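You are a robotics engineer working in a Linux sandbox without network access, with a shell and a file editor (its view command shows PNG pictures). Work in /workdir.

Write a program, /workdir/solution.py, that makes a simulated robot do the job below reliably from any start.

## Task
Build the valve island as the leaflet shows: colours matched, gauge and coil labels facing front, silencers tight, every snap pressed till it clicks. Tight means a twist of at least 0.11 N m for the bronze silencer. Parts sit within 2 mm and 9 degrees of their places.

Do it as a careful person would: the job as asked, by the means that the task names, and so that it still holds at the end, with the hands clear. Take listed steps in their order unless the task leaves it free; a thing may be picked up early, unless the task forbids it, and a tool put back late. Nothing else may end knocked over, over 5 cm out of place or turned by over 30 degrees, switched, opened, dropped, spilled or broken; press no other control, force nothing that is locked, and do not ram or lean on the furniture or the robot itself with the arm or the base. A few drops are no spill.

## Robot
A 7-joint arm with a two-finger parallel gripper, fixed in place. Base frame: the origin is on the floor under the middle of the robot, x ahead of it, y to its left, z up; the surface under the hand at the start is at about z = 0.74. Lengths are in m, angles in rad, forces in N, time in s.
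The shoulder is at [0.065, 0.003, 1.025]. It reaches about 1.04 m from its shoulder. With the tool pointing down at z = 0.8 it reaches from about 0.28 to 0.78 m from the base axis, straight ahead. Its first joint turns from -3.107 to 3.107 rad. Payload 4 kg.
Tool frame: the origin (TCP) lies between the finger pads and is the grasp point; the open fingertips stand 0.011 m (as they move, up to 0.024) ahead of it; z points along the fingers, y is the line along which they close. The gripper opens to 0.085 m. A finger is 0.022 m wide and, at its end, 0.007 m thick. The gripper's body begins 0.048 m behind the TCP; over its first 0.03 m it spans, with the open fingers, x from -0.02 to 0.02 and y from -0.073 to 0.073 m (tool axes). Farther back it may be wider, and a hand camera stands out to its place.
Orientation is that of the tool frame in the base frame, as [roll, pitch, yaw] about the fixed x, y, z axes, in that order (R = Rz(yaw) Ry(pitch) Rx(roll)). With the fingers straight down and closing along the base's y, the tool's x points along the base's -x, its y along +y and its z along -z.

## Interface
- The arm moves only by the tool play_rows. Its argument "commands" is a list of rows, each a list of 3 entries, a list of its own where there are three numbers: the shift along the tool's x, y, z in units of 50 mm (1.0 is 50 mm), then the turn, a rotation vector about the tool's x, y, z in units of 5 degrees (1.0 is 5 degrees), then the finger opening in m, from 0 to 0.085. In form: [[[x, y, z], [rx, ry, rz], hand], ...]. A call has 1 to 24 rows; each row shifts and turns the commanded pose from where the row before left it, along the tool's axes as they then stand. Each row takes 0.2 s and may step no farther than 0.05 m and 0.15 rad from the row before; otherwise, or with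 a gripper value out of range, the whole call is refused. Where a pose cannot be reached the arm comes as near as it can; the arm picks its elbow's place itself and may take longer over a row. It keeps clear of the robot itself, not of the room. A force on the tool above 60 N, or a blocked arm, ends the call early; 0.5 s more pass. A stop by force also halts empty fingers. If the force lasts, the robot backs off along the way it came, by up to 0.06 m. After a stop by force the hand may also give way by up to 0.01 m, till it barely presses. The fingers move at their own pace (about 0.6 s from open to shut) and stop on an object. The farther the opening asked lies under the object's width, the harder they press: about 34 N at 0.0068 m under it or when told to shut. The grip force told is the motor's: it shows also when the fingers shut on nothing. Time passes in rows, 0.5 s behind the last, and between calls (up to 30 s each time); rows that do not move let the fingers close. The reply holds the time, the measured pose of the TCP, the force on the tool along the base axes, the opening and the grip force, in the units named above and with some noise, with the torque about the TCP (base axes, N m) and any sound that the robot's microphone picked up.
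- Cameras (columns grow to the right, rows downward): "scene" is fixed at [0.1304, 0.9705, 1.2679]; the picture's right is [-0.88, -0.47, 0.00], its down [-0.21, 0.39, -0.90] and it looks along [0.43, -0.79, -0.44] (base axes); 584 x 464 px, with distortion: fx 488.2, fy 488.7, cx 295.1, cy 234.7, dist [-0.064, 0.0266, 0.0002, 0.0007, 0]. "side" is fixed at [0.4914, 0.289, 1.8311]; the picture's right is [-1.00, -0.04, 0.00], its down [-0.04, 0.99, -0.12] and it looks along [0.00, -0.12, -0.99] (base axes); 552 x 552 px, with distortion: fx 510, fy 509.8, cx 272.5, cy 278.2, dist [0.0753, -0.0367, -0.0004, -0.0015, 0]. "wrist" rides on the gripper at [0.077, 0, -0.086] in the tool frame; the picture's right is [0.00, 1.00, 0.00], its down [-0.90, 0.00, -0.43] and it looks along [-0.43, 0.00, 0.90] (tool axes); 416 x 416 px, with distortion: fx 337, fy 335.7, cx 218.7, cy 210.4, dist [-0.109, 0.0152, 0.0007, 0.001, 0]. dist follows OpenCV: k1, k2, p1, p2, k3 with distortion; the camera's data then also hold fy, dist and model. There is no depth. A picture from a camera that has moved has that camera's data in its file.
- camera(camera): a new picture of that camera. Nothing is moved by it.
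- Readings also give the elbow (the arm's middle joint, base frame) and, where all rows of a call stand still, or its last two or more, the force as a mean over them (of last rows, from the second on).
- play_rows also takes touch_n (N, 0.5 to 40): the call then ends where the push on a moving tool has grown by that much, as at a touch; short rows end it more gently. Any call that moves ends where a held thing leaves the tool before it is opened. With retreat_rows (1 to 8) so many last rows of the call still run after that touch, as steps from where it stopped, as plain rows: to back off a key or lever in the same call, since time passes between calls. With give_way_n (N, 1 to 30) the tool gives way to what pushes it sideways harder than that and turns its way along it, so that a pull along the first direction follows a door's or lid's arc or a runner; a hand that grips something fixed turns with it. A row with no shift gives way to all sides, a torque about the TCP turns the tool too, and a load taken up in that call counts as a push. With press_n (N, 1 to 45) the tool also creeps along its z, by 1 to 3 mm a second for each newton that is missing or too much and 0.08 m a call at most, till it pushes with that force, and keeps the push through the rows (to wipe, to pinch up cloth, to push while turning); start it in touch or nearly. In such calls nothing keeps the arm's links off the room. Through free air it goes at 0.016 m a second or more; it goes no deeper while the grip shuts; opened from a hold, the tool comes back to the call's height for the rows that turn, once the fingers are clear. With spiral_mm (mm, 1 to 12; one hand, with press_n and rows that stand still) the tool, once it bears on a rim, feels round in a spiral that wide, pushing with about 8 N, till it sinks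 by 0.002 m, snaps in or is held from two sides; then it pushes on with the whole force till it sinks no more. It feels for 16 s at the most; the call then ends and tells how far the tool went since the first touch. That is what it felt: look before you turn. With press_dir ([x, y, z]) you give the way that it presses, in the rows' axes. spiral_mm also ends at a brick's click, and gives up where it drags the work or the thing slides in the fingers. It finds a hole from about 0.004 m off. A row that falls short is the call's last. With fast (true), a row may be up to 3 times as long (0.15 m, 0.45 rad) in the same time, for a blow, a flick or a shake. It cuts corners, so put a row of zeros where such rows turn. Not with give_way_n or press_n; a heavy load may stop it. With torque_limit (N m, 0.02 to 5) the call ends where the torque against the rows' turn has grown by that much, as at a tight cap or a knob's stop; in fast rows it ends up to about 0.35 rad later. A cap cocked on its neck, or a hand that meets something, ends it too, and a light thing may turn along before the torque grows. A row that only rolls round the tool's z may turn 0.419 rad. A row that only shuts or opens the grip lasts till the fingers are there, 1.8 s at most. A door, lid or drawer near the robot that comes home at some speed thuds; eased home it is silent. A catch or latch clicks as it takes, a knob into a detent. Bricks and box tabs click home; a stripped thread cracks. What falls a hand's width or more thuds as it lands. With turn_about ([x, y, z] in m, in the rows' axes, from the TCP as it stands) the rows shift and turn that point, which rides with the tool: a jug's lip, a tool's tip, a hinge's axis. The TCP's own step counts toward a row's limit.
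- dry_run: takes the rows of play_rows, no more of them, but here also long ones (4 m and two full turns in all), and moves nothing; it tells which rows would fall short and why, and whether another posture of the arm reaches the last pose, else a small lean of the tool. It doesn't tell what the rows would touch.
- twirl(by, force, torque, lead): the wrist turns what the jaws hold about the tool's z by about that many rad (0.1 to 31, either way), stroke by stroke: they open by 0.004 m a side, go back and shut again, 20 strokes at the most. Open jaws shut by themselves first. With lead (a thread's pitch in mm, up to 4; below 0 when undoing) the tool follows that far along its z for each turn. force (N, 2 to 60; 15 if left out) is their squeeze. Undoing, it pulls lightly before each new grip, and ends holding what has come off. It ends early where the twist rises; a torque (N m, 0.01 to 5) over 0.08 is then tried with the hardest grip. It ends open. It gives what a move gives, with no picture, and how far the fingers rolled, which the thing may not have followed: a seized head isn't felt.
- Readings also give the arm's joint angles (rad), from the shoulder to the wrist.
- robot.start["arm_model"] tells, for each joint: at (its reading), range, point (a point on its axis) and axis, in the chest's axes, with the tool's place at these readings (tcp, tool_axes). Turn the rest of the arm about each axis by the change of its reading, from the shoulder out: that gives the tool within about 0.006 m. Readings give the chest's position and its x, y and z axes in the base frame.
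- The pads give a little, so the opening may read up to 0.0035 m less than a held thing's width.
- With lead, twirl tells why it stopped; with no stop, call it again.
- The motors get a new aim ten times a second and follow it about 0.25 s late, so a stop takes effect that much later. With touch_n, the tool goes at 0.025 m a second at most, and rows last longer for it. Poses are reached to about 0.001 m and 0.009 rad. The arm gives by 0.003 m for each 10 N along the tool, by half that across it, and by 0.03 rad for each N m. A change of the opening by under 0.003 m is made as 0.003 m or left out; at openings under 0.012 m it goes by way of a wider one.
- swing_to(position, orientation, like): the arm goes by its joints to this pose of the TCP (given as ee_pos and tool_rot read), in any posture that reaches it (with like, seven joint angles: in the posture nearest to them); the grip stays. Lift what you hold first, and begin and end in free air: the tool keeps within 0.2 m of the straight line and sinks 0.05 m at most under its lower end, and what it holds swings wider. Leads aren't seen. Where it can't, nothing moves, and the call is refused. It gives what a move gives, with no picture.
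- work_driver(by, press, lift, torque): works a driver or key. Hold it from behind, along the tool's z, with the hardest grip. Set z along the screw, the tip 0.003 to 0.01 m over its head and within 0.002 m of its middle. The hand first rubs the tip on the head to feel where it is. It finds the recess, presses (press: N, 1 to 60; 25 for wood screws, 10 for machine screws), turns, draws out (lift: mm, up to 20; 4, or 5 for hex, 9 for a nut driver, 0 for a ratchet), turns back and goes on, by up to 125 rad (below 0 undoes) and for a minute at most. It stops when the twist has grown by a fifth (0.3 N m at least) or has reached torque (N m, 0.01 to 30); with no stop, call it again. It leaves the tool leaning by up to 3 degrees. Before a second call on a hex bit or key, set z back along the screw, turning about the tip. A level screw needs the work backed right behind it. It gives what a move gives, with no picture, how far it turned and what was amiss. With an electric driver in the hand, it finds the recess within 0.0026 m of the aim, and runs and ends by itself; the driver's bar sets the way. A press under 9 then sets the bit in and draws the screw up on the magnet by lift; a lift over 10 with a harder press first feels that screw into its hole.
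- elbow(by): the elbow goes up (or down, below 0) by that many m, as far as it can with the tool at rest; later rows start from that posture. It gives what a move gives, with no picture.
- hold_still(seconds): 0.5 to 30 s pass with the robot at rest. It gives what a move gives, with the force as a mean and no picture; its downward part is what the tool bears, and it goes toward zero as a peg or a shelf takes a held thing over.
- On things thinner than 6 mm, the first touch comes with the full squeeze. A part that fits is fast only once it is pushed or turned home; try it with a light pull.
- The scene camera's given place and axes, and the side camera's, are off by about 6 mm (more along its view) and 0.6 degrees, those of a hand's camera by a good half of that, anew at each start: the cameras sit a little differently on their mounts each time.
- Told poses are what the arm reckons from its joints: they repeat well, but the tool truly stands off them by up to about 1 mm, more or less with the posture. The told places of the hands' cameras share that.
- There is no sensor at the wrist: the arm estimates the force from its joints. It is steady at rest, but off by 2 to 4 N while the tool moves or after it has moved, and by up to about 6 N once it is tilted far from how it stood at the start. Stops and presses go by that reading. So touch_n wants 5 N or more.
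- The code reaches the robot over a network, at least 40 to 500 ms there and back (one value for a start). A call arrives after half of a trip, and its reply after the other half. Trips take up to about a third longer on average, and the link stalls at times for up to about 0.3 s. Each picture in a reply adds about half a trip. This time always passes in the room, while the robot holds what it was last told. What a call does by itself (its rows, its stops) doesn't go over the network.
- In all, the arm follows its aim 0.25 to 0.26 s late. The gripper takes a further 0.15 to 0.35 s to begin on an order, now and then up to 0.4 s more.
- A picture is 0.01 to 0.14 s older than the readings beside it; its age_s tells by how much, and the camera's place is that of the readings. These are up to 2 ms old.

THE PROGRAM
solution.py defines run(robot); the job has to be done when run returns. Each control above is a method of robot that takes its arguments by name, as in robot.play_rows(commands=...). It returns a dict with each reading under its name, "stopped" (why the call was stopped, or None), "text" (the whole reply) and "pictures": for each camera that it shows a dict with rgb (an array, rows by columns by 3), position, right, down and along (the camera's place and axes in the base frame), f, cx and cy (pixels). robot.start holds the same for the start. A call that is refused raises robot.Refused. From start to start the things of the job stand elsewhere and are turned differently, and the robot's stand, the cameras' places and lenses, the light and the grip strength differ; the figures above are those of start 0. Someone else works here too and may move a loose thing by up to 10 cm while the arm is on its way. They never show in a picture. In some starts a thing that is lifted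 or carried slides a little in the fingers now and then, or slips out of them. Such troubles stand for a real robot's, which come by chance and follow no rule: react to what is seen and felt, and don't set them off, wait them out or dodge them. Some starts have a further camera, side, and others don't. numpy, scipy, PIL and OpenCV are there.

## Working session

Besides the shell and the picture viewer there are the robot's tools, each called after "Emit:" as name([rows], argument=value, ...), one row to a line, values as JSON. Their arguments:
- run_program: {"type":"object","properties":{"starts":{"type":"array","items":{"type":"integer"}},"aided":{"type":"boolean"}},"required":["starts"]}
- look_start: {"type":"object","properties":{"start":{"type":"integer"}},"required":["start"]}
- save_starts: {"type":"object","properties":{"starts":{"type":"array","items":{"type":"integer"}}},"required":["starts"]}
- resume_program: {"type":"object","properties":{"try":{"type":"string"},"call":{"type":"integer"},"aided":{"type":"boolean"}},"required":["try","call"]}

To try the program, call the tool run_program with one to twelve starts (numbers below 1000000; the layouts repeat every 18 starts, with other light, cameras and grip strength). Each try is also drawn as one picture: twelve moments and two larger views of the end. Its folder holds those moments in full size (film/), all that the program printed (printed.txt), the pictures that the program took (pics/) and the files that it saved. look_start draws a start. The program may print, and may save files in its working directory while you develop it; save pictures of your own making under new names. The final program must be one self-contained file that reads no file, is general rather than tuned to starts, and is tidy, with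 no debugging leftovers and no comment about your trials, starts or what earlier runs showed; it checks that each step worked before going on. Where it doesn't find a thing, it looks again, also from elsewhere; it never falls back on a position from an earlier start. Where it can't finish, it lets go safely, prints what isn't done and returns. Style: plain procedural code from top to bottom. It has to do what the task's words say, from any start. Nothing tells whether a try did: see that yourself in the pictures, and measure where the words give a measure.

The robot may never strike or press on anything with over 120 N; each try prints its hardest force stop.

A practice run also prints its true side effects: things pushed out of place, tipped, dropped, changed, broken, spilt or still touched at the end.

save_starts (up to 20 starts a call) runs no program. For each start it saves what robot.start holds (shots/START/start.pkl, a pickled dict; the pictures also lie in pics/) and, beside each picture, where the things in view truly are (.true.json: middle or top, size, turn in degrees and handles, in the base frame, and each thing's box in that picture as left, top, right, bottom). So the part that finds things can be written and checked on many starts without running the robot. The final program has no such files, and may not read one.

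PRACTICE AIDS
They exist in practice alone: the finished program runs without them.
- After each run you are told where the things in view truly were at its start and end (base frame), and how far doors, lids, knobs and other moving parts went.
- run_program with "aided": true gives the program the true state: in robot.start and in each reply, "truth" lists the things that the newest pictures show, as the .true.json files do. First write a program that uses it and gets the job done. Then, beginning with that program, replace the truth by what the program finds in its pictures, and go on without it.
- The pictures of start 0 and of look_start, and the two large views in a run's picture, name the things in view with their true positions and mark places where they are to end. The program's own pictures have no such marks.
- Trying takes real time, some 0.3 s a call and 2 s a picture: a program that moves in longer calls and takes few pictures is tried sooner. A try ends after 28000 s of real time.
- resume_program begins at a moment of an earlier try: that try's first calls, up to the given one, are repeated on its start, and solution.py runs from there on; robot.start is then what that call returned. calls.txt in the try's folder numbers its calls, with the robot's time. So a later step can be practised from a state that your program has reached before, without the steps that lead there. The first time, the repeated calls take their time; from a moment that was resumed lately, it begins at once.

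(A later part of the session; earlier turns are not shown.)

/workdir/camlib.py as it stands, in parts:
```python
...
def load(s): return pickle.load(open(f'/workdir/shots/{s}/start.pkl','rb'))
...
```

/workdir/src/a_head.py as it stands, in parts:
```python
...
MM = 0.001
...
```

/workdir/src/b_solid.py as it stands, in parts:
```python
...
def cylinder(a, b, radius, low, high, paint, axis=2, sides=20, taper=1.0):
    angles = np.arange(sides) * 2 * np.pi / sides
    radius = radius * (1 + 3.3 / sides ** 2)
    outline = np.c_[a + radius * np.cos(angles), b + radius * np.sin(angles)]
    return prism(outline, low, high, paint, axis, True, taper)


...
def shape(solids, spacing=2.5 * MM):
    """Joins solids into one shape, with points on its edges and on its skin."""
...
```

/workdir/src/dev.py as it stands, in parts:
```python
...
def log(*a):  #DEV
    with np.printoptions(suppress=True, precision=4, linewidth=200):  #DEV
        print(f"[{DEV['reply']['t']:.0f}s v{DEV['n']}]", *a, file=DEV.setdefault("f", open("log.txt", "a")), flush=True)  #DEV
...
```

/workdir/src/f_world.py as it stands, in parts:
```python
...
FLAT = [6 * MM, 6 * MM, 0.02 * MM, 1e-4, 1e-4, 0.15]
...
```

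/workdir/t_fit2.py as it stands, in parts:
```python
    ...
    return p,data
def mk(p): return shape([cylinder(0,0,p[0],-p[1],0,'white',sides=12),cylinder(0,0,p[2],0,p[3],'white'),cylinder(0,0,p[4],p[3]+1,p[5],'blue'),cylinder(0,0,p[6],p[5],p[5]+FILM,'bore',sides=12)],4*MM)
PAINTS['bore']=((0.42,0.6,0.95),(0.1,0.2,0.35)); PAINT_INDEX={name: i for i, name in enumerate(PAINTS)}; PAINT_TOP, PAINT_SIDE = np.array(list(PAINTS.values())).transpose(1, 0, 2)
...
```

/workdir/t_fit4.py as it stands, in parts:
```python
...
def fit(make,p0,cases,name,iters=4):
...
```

View /workdir/v/a.png

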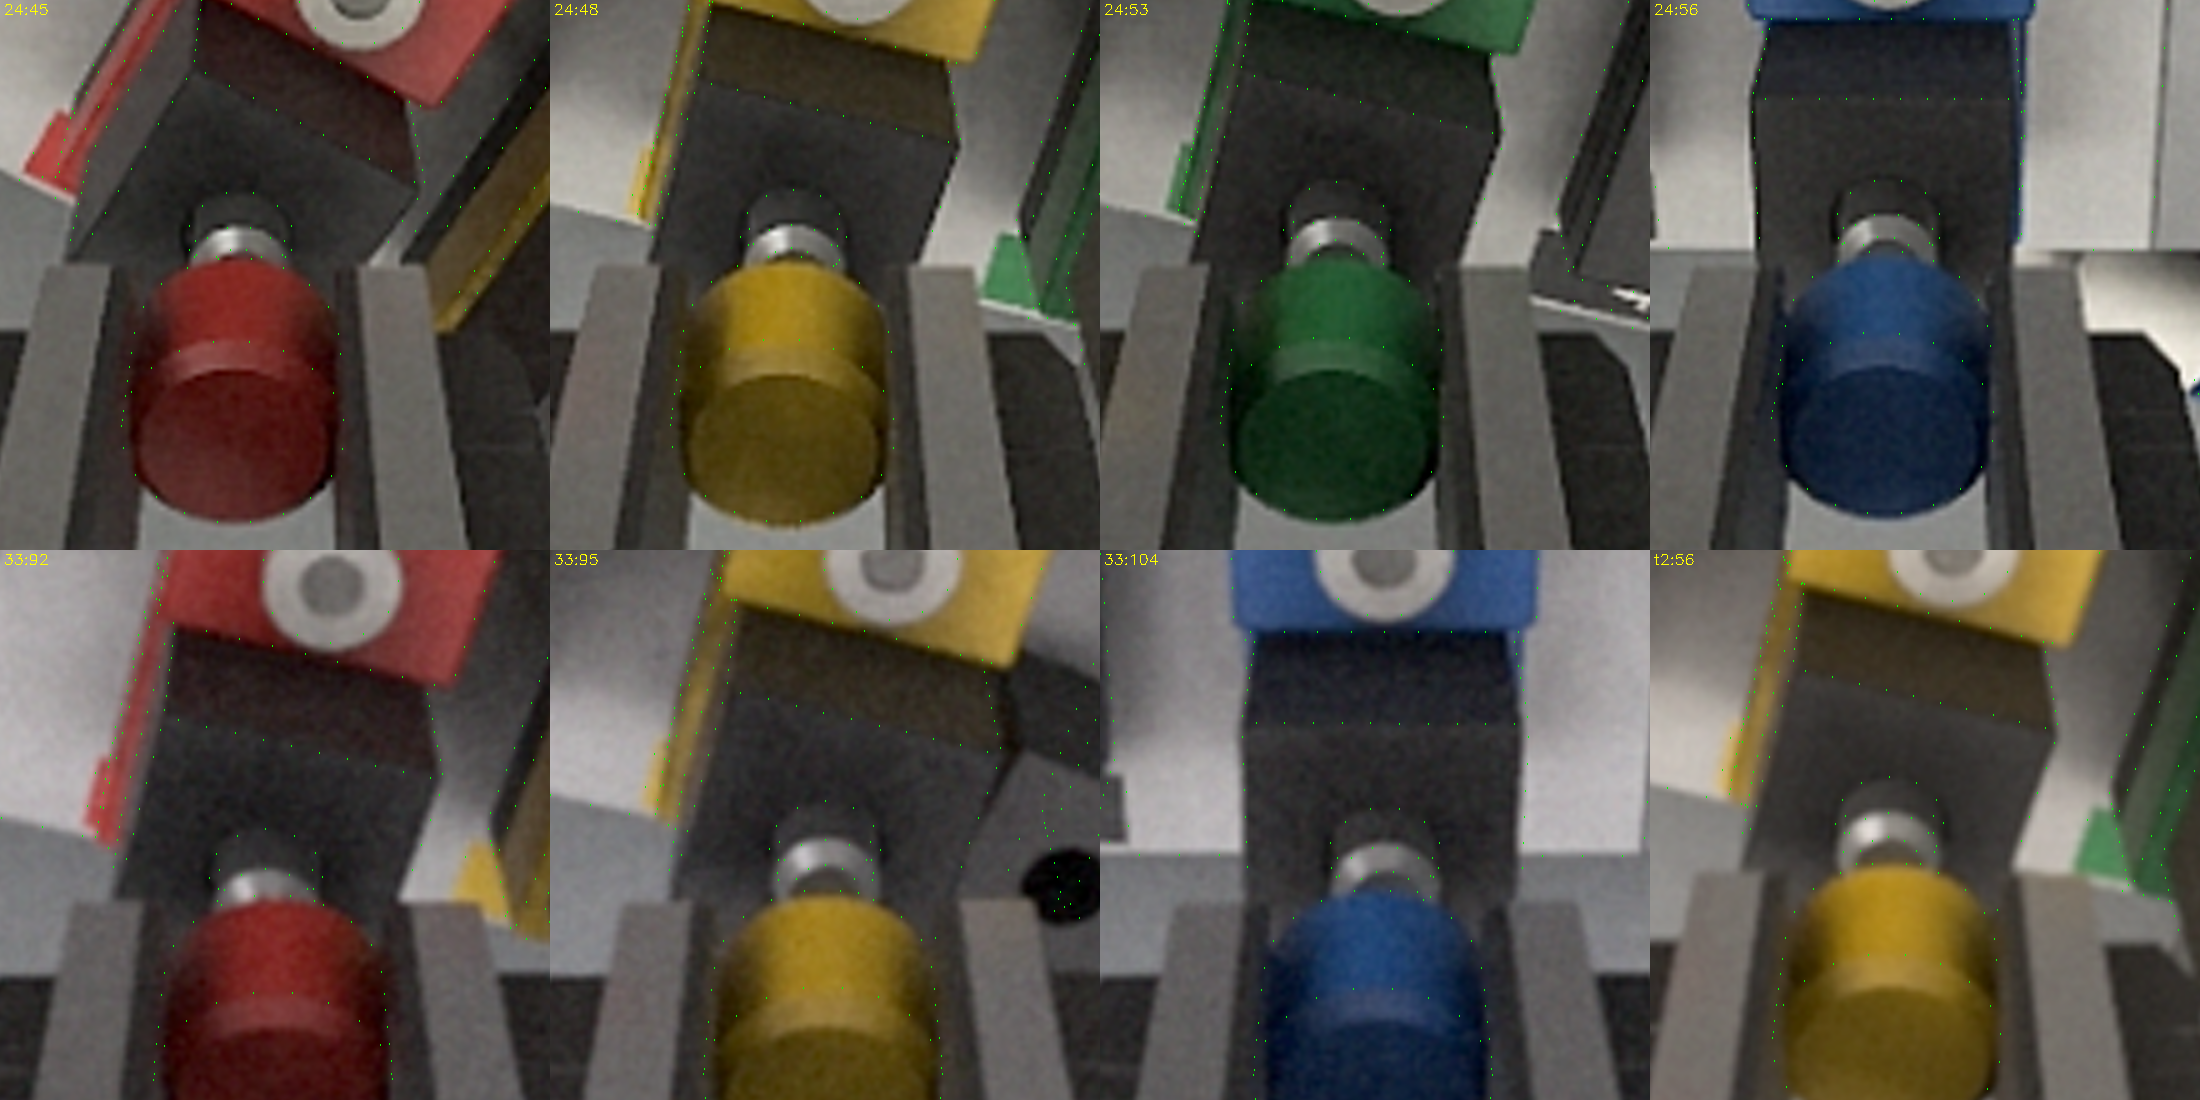

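```bash
cd /workdir && python - <<'E'
s=open('t_fit2.py').read()
s=s[:s.index("def mk(p): return shape([cylinder(0,0,p[0],-p[1]")]+'''
def mk(p): return shape([cylinder(0,0,p[0],0,p[1],'red'),cylinder(0,0,p[0],p[1],p[2],'red',taper=p[3]/p[0])],2*MM)
import itertools
cases=[]
for r in ('010_start2','012_start24','012_start33','012_start19','012_start30'):
    for l in open(f'runs/{r}/log.txt'):
        if 'plan red cap' in l: n=int(l.split('v')[1].split(']')[0])
    cases.append((r,[n],'red cap',FLAT)); cases.append((r,[n+2],'red cap',FLAT))
print(cases)
fit(mk,[8.3,11.5,13,7.3],cases,'cap',5)
'''
open('t_fit4.py','w').write(s)
E
python t_fit4.py | head -7;python - <<'E'
import pickle
d=pickle.load(open(f'/workdir/runs/012_start24/v045.pkl','rb'))
print([t for t in d['truth'] if 'cap' in t['name']])
E
```

```text
[('010_start2', [44], 'red cap', [0.006, 0.006, 2e-05, 0.0001, 0.0001, 0.15]), ('010_start2', [46], 'red cap', [0.006, 0.006, 2e-05, 0.0001, 0.0001, 0.15]), ('012_start24', [44], 'red cap', [0.006, 0.006, 2e-05, 0.0001, 0.0001, 0.15]), ('012_start24', [46], 'red cap', [0.006, 0.006, 2e-05, 0.0001, 0.0001, 0.15]), ('012_start33', [91], 'red cap', [0.006, 0.006, 2e-05, 0.0001, 0.0001, 0.15]), ('012_start33', [93], 'red cap', [0.006, 0.006, 2e-05, 0.0001, 0.0001, 0.15]), ('012_start19', [36], 'red cap', [0.006, 0.006, 2e-05, 0.0001, 0.0001, 0.15]), ('012_start19', [38], 'red cap', [0.006, 0.006, 2e-05, 0.0001, 0.0001, 0.15]), ('012_start30', [47], 'red cap', [0.006, 0.006, 2e-05, 0.0001, 0.0001, 0.15]), ('012_start30', [49], 'red cap', [0.006, 0.006, 2e-05, 0.0001, 0.0001, 0.15])]
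0.95 0.7 0.96 0.85 0.95 0.76 0.95 0.78 0.89 0.78 cap [ 8.47 11.76 13.84  7.23]
0.97 0.76 0.99 0.85 0.98 0.76 0.98 0.8 0.91 0.83 cap [ 8.5  11.87 14.01  7.2 ]
0.97 0.8 1.0 0.85 0.98 0.76 0.98 0.82 0.93 0.83 cap [ 8.51 11.9  14.06  7.19]
0.96 0.8 1.0 0.85 0.98 0.76 0.99 0.82 0.92 0.85 cap [ 8.5  11.92 14.07  7.18]
0.96 0.8 1.0 0.85 0.98 0.77 0.95 0.82 0.93 0.83 cap [ 8.51 11.92 14.08  7.18]
[0.717  0.2071 0.7403]
[{'name': 'red coil cap', 'centre': [0.571, 0.242, 0.848], 'size': [0.017, 0.017, 0.014], 'yaw': -33.0, 'tilt': 0, 'foot_top_z': [0.841, 0.854]}, {'name': 'yellow coil cap', 'centre': [0.487, 0.26, 0.747], 'size': [0.017, 0.017, 0.014], 'yaw': -123.0, 'tilt': 0, 'foot_top_z': [0.74, 0.753]}, {'name': 'green coil cap', 'centre': [0.72, -0.187, 0.747], 'size': [0.017, 0.017, 0.014], 'yaw': 165.0, 'tilt': 0, 'foot_top_z': [0.74, 0.753]}, {'name': 'blue coil cap', 'centre': [0.418, 0.051, 0.747], 'size': [0.017, 0.017, 0.014], 'yaw': 101.0, 'tilt': 0, 'foot_top_z': [0.74, 0.753]}]
```

```bash
cd /workdir && ls && wc -l src/*.py && cat build.py && cat src/a_head.py src/a2_paint.py src/b_solid.py
```

```text
body.py
build.py
cal9.pkl
camlib.py
dv.py
geom.py
lg.sh
lib0.py
lib1.py
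m1.py
m2.py
m3.py
mont.py
pics
runs
shots
solution.py
src
start0
t_det.py
t_fit.py
t_fit2.py
t_fit3.py
t_fit4.py
t_grip.py
t_grip2.py
t_p2.py
t_paint.py
t_plan.py
v
   25 src/a2_paint.py
   60 src/a_head.py
  110 src/b_solid.py
  114 src/c_kit.py
  145 src/d_vision.py
   30 src/dev.py
  141 src/e_arm.py
  380 src/f_world.py
  207 src/g_plan.py
  372 src/h_job.py
   97 src/x_exp.py
   17 src/x_res.py
   15 src/x_run.py
 1713 total
import sys,re
def build(parts,dev=True):
    t=''.join(open('/workdir/src/'+p+'.py').read() for p in parts)
    if not dev: t=''.join(l for l in t.splitlines(True) if '#DEV' not in l)
    return t
BASE=['a_head','a2_paint','b_solid','c_kit','d_vision']
ALL=BASE+['e_arm','f_world','g_plan','dev','h_job']
if __name__=='__main__':
    open('/workdir/solution.py','w').write(build(ALL+sys.argv[2:],sys.argv[1]=='dev'))
"""Builds the valve island of the leaflet, guided by the hand camera and by touch.

Poses are 4 x 4 matrices in the base frame. Shapes are written in mm, all else is in m.
A part's own frame has x to the right, y to the back and z up, as the part sits on the rail.
"""
from itertools import product

import cv2
import numpy as np
from scipy.spatial.transform import Rotation

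MM = 0.001
DEG = np.pi / 180
UP = np.array([0.0, 0.0, 1.0])


# ---------------------------------------------------------------- poses

def pose(shift=(0, 0, 0), turn=(0, 0, 0)):
    """A pose from a shift and a rotation vector."""
    result = np.eye(4)
    result[:3, :3] = cv2.Rodrigues(np.array(turn, float))[0]
    result[:3, 3] = shift
    return result


def inverse(a):
    result = np.eye(4)
    result[:3, :3] = a[:3, :3].T
    result[:3, 3] = -a[:3, :3].T @ a[:3, 3]
    return result


def carry_points(a, points):
    return np.asarray(points, float) @ a[:3, :3].T + a[:3, 3]


def turn_of(a):
    return Rotation.from_matrix(a[:3, :3]).as_rotvec()


def placed(a, position):
    """The pose with its turn kept, at another position."""
    result = a.copy()
    result[:3, 3] = position
    return result


def raised(a, height):
    return placed(a, a[:3, 3] + height * UP)


def wrapped(angle):
    return (angle + np.pi) % (2 * np.pi) - np.pi


def unit(v):
    return v / np.maximum(np.linalg.norm(v, axis=-1, keepdims=True), 1e-12)


# ---------------------------------------------------------------- paints

# Red, green and blue relative to the bench top, of a face that looks up and of one that looks sideways.
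PAINTS = {
    "bench": ((1.0, 1.0, 1.0), (1.0, 1.0, 1.0)),
    "black": ((0.58, 0.56, 0.55), (0.23, 0.22, 0.22)),
    "hole": ((0.12, 0.12, 0.12), (0.1, 0.1, 0.1)),
    "gasket": ((0.64, 0.62, 0.62), (0.4, 0.4, 0.4)),
    "red": ((1.65, 0.55, 0.5), (0.77, 0.24, 0.22)),
    "yellow": ((1.94, 1.56, 0.51), (0.83, 0.64, 0.17)),
    "green": ((0.56, 1.2, 0.72), (0.22, 0.52, 0.31)),
    "blue": ((0.57, 0.92, 1.5), (0.22, 0.41, 0.72)),
    "navy": ((0.42, 0.6, 0.95), (0.12, 0.22, 0.38)),
    "white": ((1.8, 1.73, 1.65), (0.95, 0.92, 0.88)),
    "dial": ((1.8, 1.73, 1.65), (1.29, 1.25, 1.19)),
    "alloy": ((1.79, 1.75, 1.74), (0.66, 0.65, 0.64)),
    "grey": ((1.3, 1.28, 1.27), (0.56, 0.55, 0.55)),
    "steel": ((1.35, 1.33, 1.3), (0.8, 0.8, 0.78)),
    "bronze": ((1.28, 0.94, 0.55), (0.89, 0.65, 0.37)),
    "brass": ((1.7, 1.3, 0.55), (1.2, 0.92, 0.4)),
}
PAINT_INDEX = {name: i for i, name in enumerate(PAINTS)}
PAINT_TOP, PAINT_SIDE = np.array(list(PAINTS.values())).transpose(1, 0, 2)


# ---------------------------------------------------------------- solids

def prism(outline, low, high, paint, axis=2, smooth=False, taper=1.0):
    """A convex outline drawn out along z (axis 2), y (axis 1) or x (axis 0)."""
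    outline = np.array(outline, float)
    n = len(outline)
    top = outline.mean(0) + taper * (outline - outline.mean(0))
    corners = np.vstack([np.insert(outline, axis, low, axis=1), np.insert(top, axis, high, axis=1)]) * MM
    faces = [[i, (i + 1) % n, n + (i + 1) % n, n + i] for i in range(n)]
    faces += [list(range(n)), list(range(n, 2 * n))]
    first, second, third = (corners[[face[k] for face in faces]] for k in range(3))
    normals = unit(np.cross(second - first, third - first))
    normals *= np.sign(np.sum(normals * (first - corners.mean(0)), 1))[:, None]
    edges = [(n + i, n + (i + 1) % n, i, n + 1, False) for i in range(n)]
    if abs(high - low) > 0.3:
        edges += [(i, (i + 1) % n, i, n, False) for i in range(n)]
        edges += [(i, n + i, (i - 1) % n, i, smooth) for i in range(n)]
    return {"corners": corners, "faces": faces, "normals": normals, "offsets": np.sum(normals * first, 1),
            "edges": edges, "paint": paint, "flat": abs(high - low) <= 0.3}


def box(x0, x1, y0, y1, z0, z1, paint):
    return prism([(x0, y0), (x1, y0), (x1, y1), (x0, y1)], z0, z1, paint)


def cylinder(a, b, radius, low, high, paint, axis=2, sides=20, taper=1.0):
    angles = np.arange(sides) * 2 * np.pi / sides
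    radius = radius * (1 + 3.3 / sides ** 2)
    outline = np.c_[a + radius * np.cos(angles), b + radius * np.sin(angles)]
    return prism(outline, low, high, paint, axis, True, taper)


def face_samples(corners, spacing):
    """Points spread over a convex face, and the area that each stands for."""
    area = np.linalg.norm(np.cross(corners, np.roll(corners, -1, 0)).sum(0)) / 2
    if len(corners) == 4:
        a, b = (max(1, round(np.linalg.norm(corners[k] - corners[0]) / spacing)) for k in (1, 3))
        u, v = (g.reshape(-1, 1) for g in np.meshgrid((np.arange(a) + 0.5) / a, (np.arange(b) + 0.5) / b))
        points = (1 - v) * ((1 - u) * corners[0] + u * corners[1]) + v * ((1 - u) * corners[3] + u * corners[2])
    else:
        k = np.arange(max(3, round(area / spacing ** 2)))
        around = k * 0.618034 % 1 * len(corners)
        i = around.astype(int)
        rim = corners[i] + (around - i)[:, None] * (corners[(i + 1) % len(corners)] - corners[i])
        points = corners.mean(0) + np.sqrt((k + 0.5) / len(k))[:, None] * (rim - corners.mean(0))
    return points, area / len(points)


def shape(solids, spacing=2.5 * MM):
    """Joins solids into one shape, with points on its edges and on its skin."""
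    s = {"solids": solids,
         "normals": np.vstack([q["normals"] for q in solids]),
         "offsets": np.concatenate([q["offsets"] for q in solids]),
         "first": np.cumsum([0] + [len(q["offsets"]) for q in solids[:-1]]),
         "paint": np.array([PAINT_INDEX[q["paint"]] for q in solids]),
         "corners": np.vstack([q["corners"] for q in solids])}
    s["low"], s["high"] = s["corners"].min(0), s["corners"].max(0)
    s["middle"] = (s["low"] + s["high"]) / 2
    s["radius"] = np.linalg.norm(s["corners"] - s["middle"], axis=1).max()
    edge, skin = [], []
    for q in solids:
        for i, j, a, b, smooth in q["edges"]:
            step = q["corners"][j] - q["corners"][i]
            length = np.linalg.norm(step)
            n = max(1, round(length / spacing))
            edge += [[*(q["corners"][i] + step * (k + 0.5) / n), *(step / length), *q["normals"][a],
                      *q["normals"][b], smooth, length / n] for k in range(n)]
        for face, normal in zip(q["faces"], q["normals"]):
            points, area = face_samples(q["corners"][face], spacing)
            skin += [[*p, *normal, area, PAINT_INDEX[q["paint"]]] for p in points]
    edge, skin = np.array(edge), np.array(skin)
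    skin = skin[(skin[:, 6] > 0.1 * MM ** 2) & (distance_to(s, skin[:, :3] + 0.03 * MM * skin[:, 3:6]) > 0)]
    s.update(edge=edge[:, :3], edge_along=edge[:, 3:6], edge_left=edge[:, 6:9], edge_right=edge[:, 9:12],
             edge_smooth=edge[:, 12] > 0, edge_length=edge[:, 13],
             skin=skin[:, :3], skin_normal=skin[:, 3:6], skin_area=skin[:, 6], skin_paint=skin[:, 7].astype(int))
    return s


def distance_to(s, points):
    """A lower bound of the distance of points, in the shape's frame, from the shape; below 0 inside it."""
    return np.maximum.reduceat(points @ s["normals"].T - s["offsets"], s["first"], axis=1).min(1)


def cast(things, origin, rays):
    """Follows unit rays from a point: the distance, paint and normal of what each meets first."""
    depth = np.full(len(rays), np.inf)
    paint = np.zeros(len(rays), int)
    normal = np.tile(UP, (len(rays), 1))
    for thing in things:
        s, turn = thing["shape"], thing["pose"][:3, :3]
        start, local = (origin - thing["pose"][:3, 3]) @ turn, rays @ turn
        towards = s["middle"] - start
        near = np.flatnonzero(towards @ towards - np.maximum(local @ towards, 0) ** 2 < s["radius"] ** 2)
        if len(near) == 0:
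            continue
        slope = local[near] @ s["normals"].T
        slope[np.abs(slope) < 1e-9] = 1e-9
        cross = (s["offsets"] - s["normals"] @ start) / slope
        entries = np.where(slope < 0, cross, -np.inf)
        entry = np.maximum.reduceat(entries, s["first"], axis=1)
        leave = np.minimum.reduceat(np.where(slope > 0, cross, np.inf), s["first"], axis=1)
        entry[(entry > leave) | (entry < 0)] = np.inf
        solid, first_hit = entry.argmin(1), entry.min(1)
        nearer = first_hit < depth[near]
        face = (entries[nearer] == first_hit[nearer, None]).argmax(1)
        hit = near[nearer]
        depth[hit], paint[hit], normal[hit] = first_hit[nearer], s["paint"][solid[nearer]], s["normals"][face] @ turn.T
    return depth, paint, normal
```

```bash
cd /workdir && cat src/c_kit.py src/d_vision.py
```

```text
# ---------------------------------------------------------------- the kit

STATIONS = {"red": -92, "yellow": -46, "green": 0, "black": 46, "blue": 92}
COLOURS = ["red", "yellow", "green", "blue"]
RAIL_TOP = 30
EXHAUST_PORTS = [(-146, 24), (-146, -22)]
FITTING_PORT, GAUGE_PORT = (146, -24), (146, 22)
POST_Y, DECK, POST_TOP, COIL_HEIGHT = -14, 24, 59, 28
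HOLDER_TOP, HOLDER_HOLES = 24, (-30, 30)
FILM = 0.05


def rail_shape():
    top = RAIL_TOP
    solids = [box(-124, 124, -46, 46, 0, top, "alloy")]
    for side in (-1, 1):
        solids += [box(124 * side, 168 * side, -46, 46, 0, top, "grey"),
                   box(168 * side, 188 * side, -46, 46, 0, 8, "grey")]
        solids += [cylinder(178 * side, y, 5.9, 8, 13, "black", sides=12) for y in (-32, 32)]
    solids += [cylinder(x, y, 6.6, top, top + FILM, "hole", sides=12) for x, y in EXHAUST_PORTS]
    solids += [cylinder(x, y, 4.3, top, top + FILM, "hole", sides=12) for x, y in (FITTING_PORT, GAUGE_PORT)]
    for colour, x in STATIONS.items():
        gasket = [(12.8, 12), (10, 14.8), (-10, 14.8), (-12.8, 12), (-12.8, -12), (-10, -14.8), (10, -14.8), (12.8, -12)]
        solids += [prism(np.add(gasket, (x, 0)), top, top + FILM, "gasket"),
                   box(x - 14.9, x + 14.9, -44.1, -34.7, top, top + FILM, colour),
                   prism([(x - 16.8, 7.5), (x + 16.8, 7.5), (x + 16.8, 25), (x - 16.8, 25)], -46, -46 - FILM, colour, 1),
                   cylinder(x, -22, 3, top, top + 7, "steel", sides=8),
                   cylinder(x, 22, 4.1, top, top + 6, "steel", sides=8)]
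    return shape(solids, 5 * MM)


def valve_shape(colour):
    return shape([box(-13.9, 13.9, -31.9, 31.9, 0, 8.5, "black"), box(-13.9, 13.9, -31.9, 31.9, 8.5, DECK, colour),
                  box(-13.9, 13.9, 0, 31.9, DECK, 35.5, colour),
                  cylinder(0, 8.5, 6, 35.5, 38, "white", sides=12), cylinder(0, 23.5, 6, 35.5, 38, "white", sides=12),
                  cylinder(0, POST_Y, 4, DECK, POST_TOP - 2, "steel", sides=12),
                  cylinder(0, POST_Y, 4, POST_TOP - 2, POST_TOP, "steel", sides=12, taper=0.7),
                  prism([(-11.5, 12), (11.5, 12), (11.5, 20), (-11.5, 20)], -31.9, -31.9 - FILM, "white", 1)], 3 * MM)


def plate_shape():
    return shape([box(-14, 14, -31.9, 31.9, 0, 17, "black"), box(-12.2, 12.2, -6.2, 6.2, 17, 17 + FILM, "white")], 3 * MM)


def coil_shape():
    return shape([box(-12, 12, -12.9, 12.9, 0, COIL_HEIGHT, "black"), box(-9, 9, -22.8, -12.9, 5, 23, "grey"),
                  cylinder(0, 0, 4.9, COIL_HEIGHT, COIL_HEIGHT + FILM, "hole", sides=12),
                  cylinder(0, 0, 4.9, 0, -FILM, "hole", sides=12)])


def cap_shape(colour):
    return shape([cylinder(0, 0, 8.45, 0, 12.2, colour), cylinder(0, 0, 4.2, 0, -FILM, "hole", sides=12)], 2 * MM)


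def silencer_shape():
    return shape([cylinder(0, 0, 6.3, -8, 0, "brass", sides=12), cylinder(0, 0, 10.1, 0, 10, "brass"),
                  cylinder(0, 0, 10, 10, 38.4, "bronze"), cylinder(0, 0, 10, 38.4, 41.7, "bronze", taper=0.85)])


def gauge_shape():
    return shape([cylinder(0, 0, 4, -17, 0, "brass", sides=12), box(-7, 7, -7, 7, 0, 12, "brass"),
                  cylinder(0, 31, 19.8, -11.8, 11.8, "black", axis=1, sides=28),
                  cylinder(0, 31, 18, -11.8, -11.8 - FILM, "dial", axis=1, sides=24)], 3 * MM)


def fitting_shape():
    return shape([cylinder(0, 0, 3.7, -16.8, 0, "white", sides=12), cylinder(0, 0, 9.25, 0, 24, "white"),
                  cylinder(0, 0, 8.9, 24, 28, "blue"), cylinder(0, 0, 4.9, 28, 28 + FILM, "navy", sides=12)])


def holder_shape():
    holes = [cylinder(x, 0, 4.6, HOLDER_TOP, HOLDER_TOP + FILM, "hole", sides=12) for x in HOLDER_HOLES]
    return shape([box(-55, 55, -20, 20, 0, HOLDER_TOP, "white")] + holes, 5 * MM)


def leaflet_shape():
    strip = np.array([(0, 3), (14.85, 28.7), (18.35, 25.7), (3.5, 0)])
    return shape([prism(strip + (14.85 * k, 25.7 * k), -210, 210, "white", axis=0) for k in range(10)], 20 * MM)


# ---------------------------------------------------------------- the hand

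FULL_OPENING = 0.085
HAND_SHAPES = {}


def tip_reach(opening):
    """How far the fingertips stand ahead of the TCP; they swing on links of 57.5 mm."""
    return np.sqrt(0.0575 ** 2 - (opening / 2 - 0.0055) ** 2) - 0.033


def hand_shape(opening):
    """Fingers, linkage, body and camera in the tool frame."""
    key = round(opening / MM * 2)
    if key not in HAND_SHAPES:
        gap, tip = key / 4, tip_reach(key / 2 * MM) / MM
        knee_y, knee_z = np.interp(gap, [0, 14, 42.5], [60, 66, 74]), np.interp(gap, [0, 14, 42.5], [-62, -70, -86])
        solids = [box(-20, 20, -25, 25, -100, -48, "black"), box(-20, 20, -42, 42, -100, -66, "black"),
                  box(-54, -30, -21, 21, -128, -82, "black"), cylinder(0, 0, 40, -150, -100, "black", sides=10),
                  cylinder(0, 0, 47, -290, -150, "black", sides=10), box(30, 80, -46, 46, -185, -150, "black"),
                  prism([(63, -93), (87, -80), (100, -103), (76, -116)], -15, 15, "black", axis=1)]
        for side in (-1, 1):
            for half, outline in [(11, [(gap, tip), (gap + 7.3, tip), (gap + 7.3, tip - 38), (gap, tip - 38)]),
                                  (8, [(gap + 7.3, tip - 6), (gap + 13, tip - 7), (gap + 14.5, tip - 38), (gap + 7.3, tip - 38)]),
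                                  (14, [(gap + 14, tip - 37), (gap + 28, tip - 44), (knee_y + 1, knee_z), (knee_y - 14, knee_z - 6)]),
                                  (18, [(gap + 2, tip - 42), (gap + 8, tip - 36), (gap + 16, tip - 42), (20, -78), (7, -72)])]:
                solids.append(prism(np.multiply(outline, (side, 1)), -half, half, "black", axis=0))
        s = shape(solids, 7 * MM)
        s["points"] = np.vstack([s["skin"], s["edge"], s["corners"]])
        s["points"] = s["points"][(s["points"][:, 2] > -0.13) | (np.arange(len(s["points"])) % 4 == 0)]
        HAND_SHAPES[key] = s
    return HAND_SHAPES[key]


# ---------------------------------------------------------------- pictures

def make_view(picture):
    """A picture with its lens and the camera's told pose."""
    told = np.eye(4)
    told[:3, :3] = Rotation.from_matrix(np.array([picture[k] for k in ("right", "down", "along")]).T).as_matrix()
    told[:3, 3] = picture["position"]
    lens = np.array([[picture["f"], 0, picture["cx"]], [0, picture.get("fy", picture["f"]), picture["cy"]], [0, 0, 1]])
    rgb = cv2.GaussianBlur(np.asarray(picture["rgb"], np.float32), (0, 0), 0.7)
    return {"rgb": rgb, "colour": rgb / np.median(rgb[::4, ::4], (0, 1)), "lens": lens, "told": told, "pose": told,
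            "dist": np.array(picture.get("dist", [0] * 5), float), "hand": []}


def project(view, points, camera=None):
    """The pixels of points of the base frame."""
    camera = view["pose"] if camera is None else camera
    local = (points - camera[:3, 3]) @ camera[:3, :3]
    depth = np.maximum(local[..., 2], 1e-3)
    x, y = np.clip(local[..., 0] / depth, -1.3, 1.3), np.clip(local[..., 1] / depth, -1.3, 1.3)
    k1, k2, p1, p2, k3 = view["dist"]
    r2 = np.minimum(x * x + y * y, 1.3)
    radial = 1 + r2 * (k1 + r2 * (k2 + r2 * k3))
    u = x * radial + 2 * p1 * x * y + p2 * (r2 + 2 * x * x)
    v = y * radial + p1 * (r2 + 2 * y * y) + 2 * p2 * x * y
    lens = view["lens"]
    return np.stack([lens[0, 0] * u + lens[0, 2], lens[1, 1] * v + lens[1, 2]], -1)


def rays_of(view, pixels):
    flat = cv2.undistortPointsIter(np.array(pixels, float).reshape(-1, 1, 2), view["lens"], view["dist"], None, None,
                                   (cv2.TERM_CRITERIA_COUNT, 12, 0)).reshape(-1, 2)
    return unit(np.c_[flat, np.ones(len(flat))]) @ view["pose"][:3, :3].T


def on_level(view, pixels, height):
    """Where the rays of pixels meet a level plane."""
    rays, eye = rays_of(view, pixels), view["pose"][:3, 3]
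    return eye + rays * ((height - eye[2]) / np.minimum(rays[:, 2], -0.05))[:, None]


def inside_picture(view, pixels, margin):
    rows, columns = view["rgb"].shape[:2]
    return np.all((pixels > margin) & (pixels < np.array([columns, rows]) - 1 - margin), -1)


def sample(image, pixels):
    """The image at pixels given as an array of n x m x 2."""
    return cv2.remap(image, pixels.astype(np.float32), None, cv2.INTER_LINEAR, borderMode=cv2.BORDER_REPLICATE)


def shaded(paint, normal):
    """The colour, relative to the bench top, that a face of this paint and normal should have."""
    up = np.clip(normal[..., 2:], 0, 1)
    return PAINT_SIDE[paint] + up * (PAINT_TOP[paint] - PAINT_SIDE[paint])


def edge_marks(view, thing, others, reach):
    """Finds the thing's edges in the picture, within reach pixels of where its pose puts them."""
    s, a, eye = thing["shape"], thing["pose"], view["pose"][:3, 3]
    towards = carry_points(inverse(a), eye) - s["edge"]
    left, right = np.sum(towards * s["edge_left"], 1) > 0, np.sum(towards * s["edge_right"], 1) > 0
    points = carry_points(a, s["edge"])
    pixels = project(view, points)
    index = np.flatnonzero(np.where(s["edge_smooth"], left != right, left | right) & inside_picture(view, pixels, 4))
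    if len(index) == 0:
        return None
    points, pixels = points[index], pixels[index]
    along = (project(view, points + 0.1 * MM * s["edge_along"][index] @ a[:3, :3].T) - pixels) / (0.1 * MM)
    across = unit(along)[:, ::-1] * [-1, 1]
    rays = np.vstack([unit(points - eye), rays_of(view, pixels - across), rays_of(view, pixels + across)])
    depth, paint, normal = cast([thing] + others + view["hand"], eye, rays)
    colour = shaded(paint, normal).reshape(3, -1, 3)
    step = colour[2] - colour[1]
    contrast = np.linalg.norm(step, axis=1)
    keep = (depth[:len(index)] > np.linalg.norm(points - eye, axis=1) - 0.3 * MM) & (contrast > 0.12)
    for shift in (-2.5, 2.5):
        keep &= cast(view["hand"], eye, rays_of(view, pixels + shift * across))[0] > np.linalg.norm(points - eye, axis=1)
    if not keep.any():
        return None
    length = (np.linalg.norm(along, axis=1) * s["edge_length"][index])[keep]
    index, pixels, across, step, contrast = index[keep], pixels[keep], across[keep], step[keep], contrast[keep]
    offsets = np.arange(-reach - 1.5, reach + 1.6, 0.5)
    line = pixels[:, None] + offsets[None, :, None] * across[:, None]
    aside = (across[:, ::-1] * [1, -1] * np.minimum(length / 3, 1.5)[:, None])[:, None]
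    profile = sum(sample(view["colour"], line + k * aside) for k in (-1, 0, 1)) / 3
    profile = np.einsum("nmc,nc->nm", profile, step / contrast[:, None])
    slope, offsets = (profile[:, 4:] - profile[:, :-4]) / 2, offsets[2:-2]
    inner = slope[:, 1:-1]
    peak = (inner >= slope[:, :-2]) & (inner > slope[:, 2:]) & (inner > np.maximum(0.015, 0.05 * contrast)[:, None])
    merit = np.sqrt(np.clip(inner / (0.25 * contrast[:, None]), 0, 1)) * np.exp(-0.5 * (offsets[1:-1] / reach) ** 2)
    best = (merit * peak).argmax(1) + 1
    rows = np.arange(len(best))
    found = peak[rows, best - 1]
    before, here, after = slope[rows, best - 1], slope[rows, best], slope[rows, best + 1]
    offset = offsets[best] + 0.25 * (before - after) / np.minimum(before - 2 * here + after, -1e-6)
    offset = np.where(found, offset, 0)
    share = np.minimum(length, 6) / 6
    return {"view": view, "index": index, "points": s["edge"][index], "across": across, "offset": offset,
            "goal": np.sum(pixels * across, 1) + offset, "found": found, "share": share * np.minimum(contrast / 0.5, 1),
            "weight": found * share * np.clip(here / 0.08, 0, 1) ** 2}


def mark_errors(marks, a, camera=None):
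    """How many pixels the edges of a thing at pose a lie beside their marks."""
    return np.sum(project(marks["view"], carry_points(a, marks["points"]), camera) * marks["across"], 1) - marks["goal"]


def settle(errors, weight, spread, start, tolerance):
    """Robust least squares: parameters that are drawn to 0 with their spread and make the errors small."""
    x = start.copy()
    probes = np.eye(len(x)) * 1e-5
    base = errors(x)
    slopes = np.stack([(errors(x + p) - base) / 1e-5 for p in probes], 1)
    change = np.zeros(len(x))
    for width in (3 * tolerance, 2 * tolerance, tolerance, tolerance, tolerance):
        miss = base + slopes @ change
        w = weight / (1 + (miss / width) ** 2) ** 2 / 0.7 ** 2
        change = -np.linalg.solve(slopes.T @ (slopes * w[:, None]) + np.diag(spread ** -2.0),
                                  slopes.T @ (w * base) + x / spread ** 2)
    return x + change


def refine(thing, views, others, spread, frame=None, reaches=(6, 4, 2.5, 1.5)):
    """Moves the thing until its edges lie on those of the pictures; returns the share of edges that do.

    spread tells how far it may shift along and turn about the axes of frame."""
    first = thing["pose"]
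    frame = placed(np.eye(4) if frame is None else frame, carry_points(first, thing["shape"]["middle"]))
    within = inverse(frame) @ first
    x, agreement = np.zeros(6), 0.0
    for reach in reaches:
        marks = [m for m in (edge_marks(v, thing, others, reach) for v in views) if m]
        if not marks:
            return 0.0

        def errors(y):
            return np.concatenate([mark_errors(m, frame @ pose(y[:3], y[3:]) @ within) for m in marks])

        weight, share, found = (np.concatenate([m[k] for m in marks]) for k in ("weight", "share", "found"))
        x = settle(errors, weight, np.array(spread), x, max(0.8, reach / 3))
        thing["pose"] = frame @ pose(x[:3], x[3:]) @ within
        agreement = np.sum(share * (found & (np.abs(errors(x)) < 1.0))) / np.sum(share)
    return agreement
```

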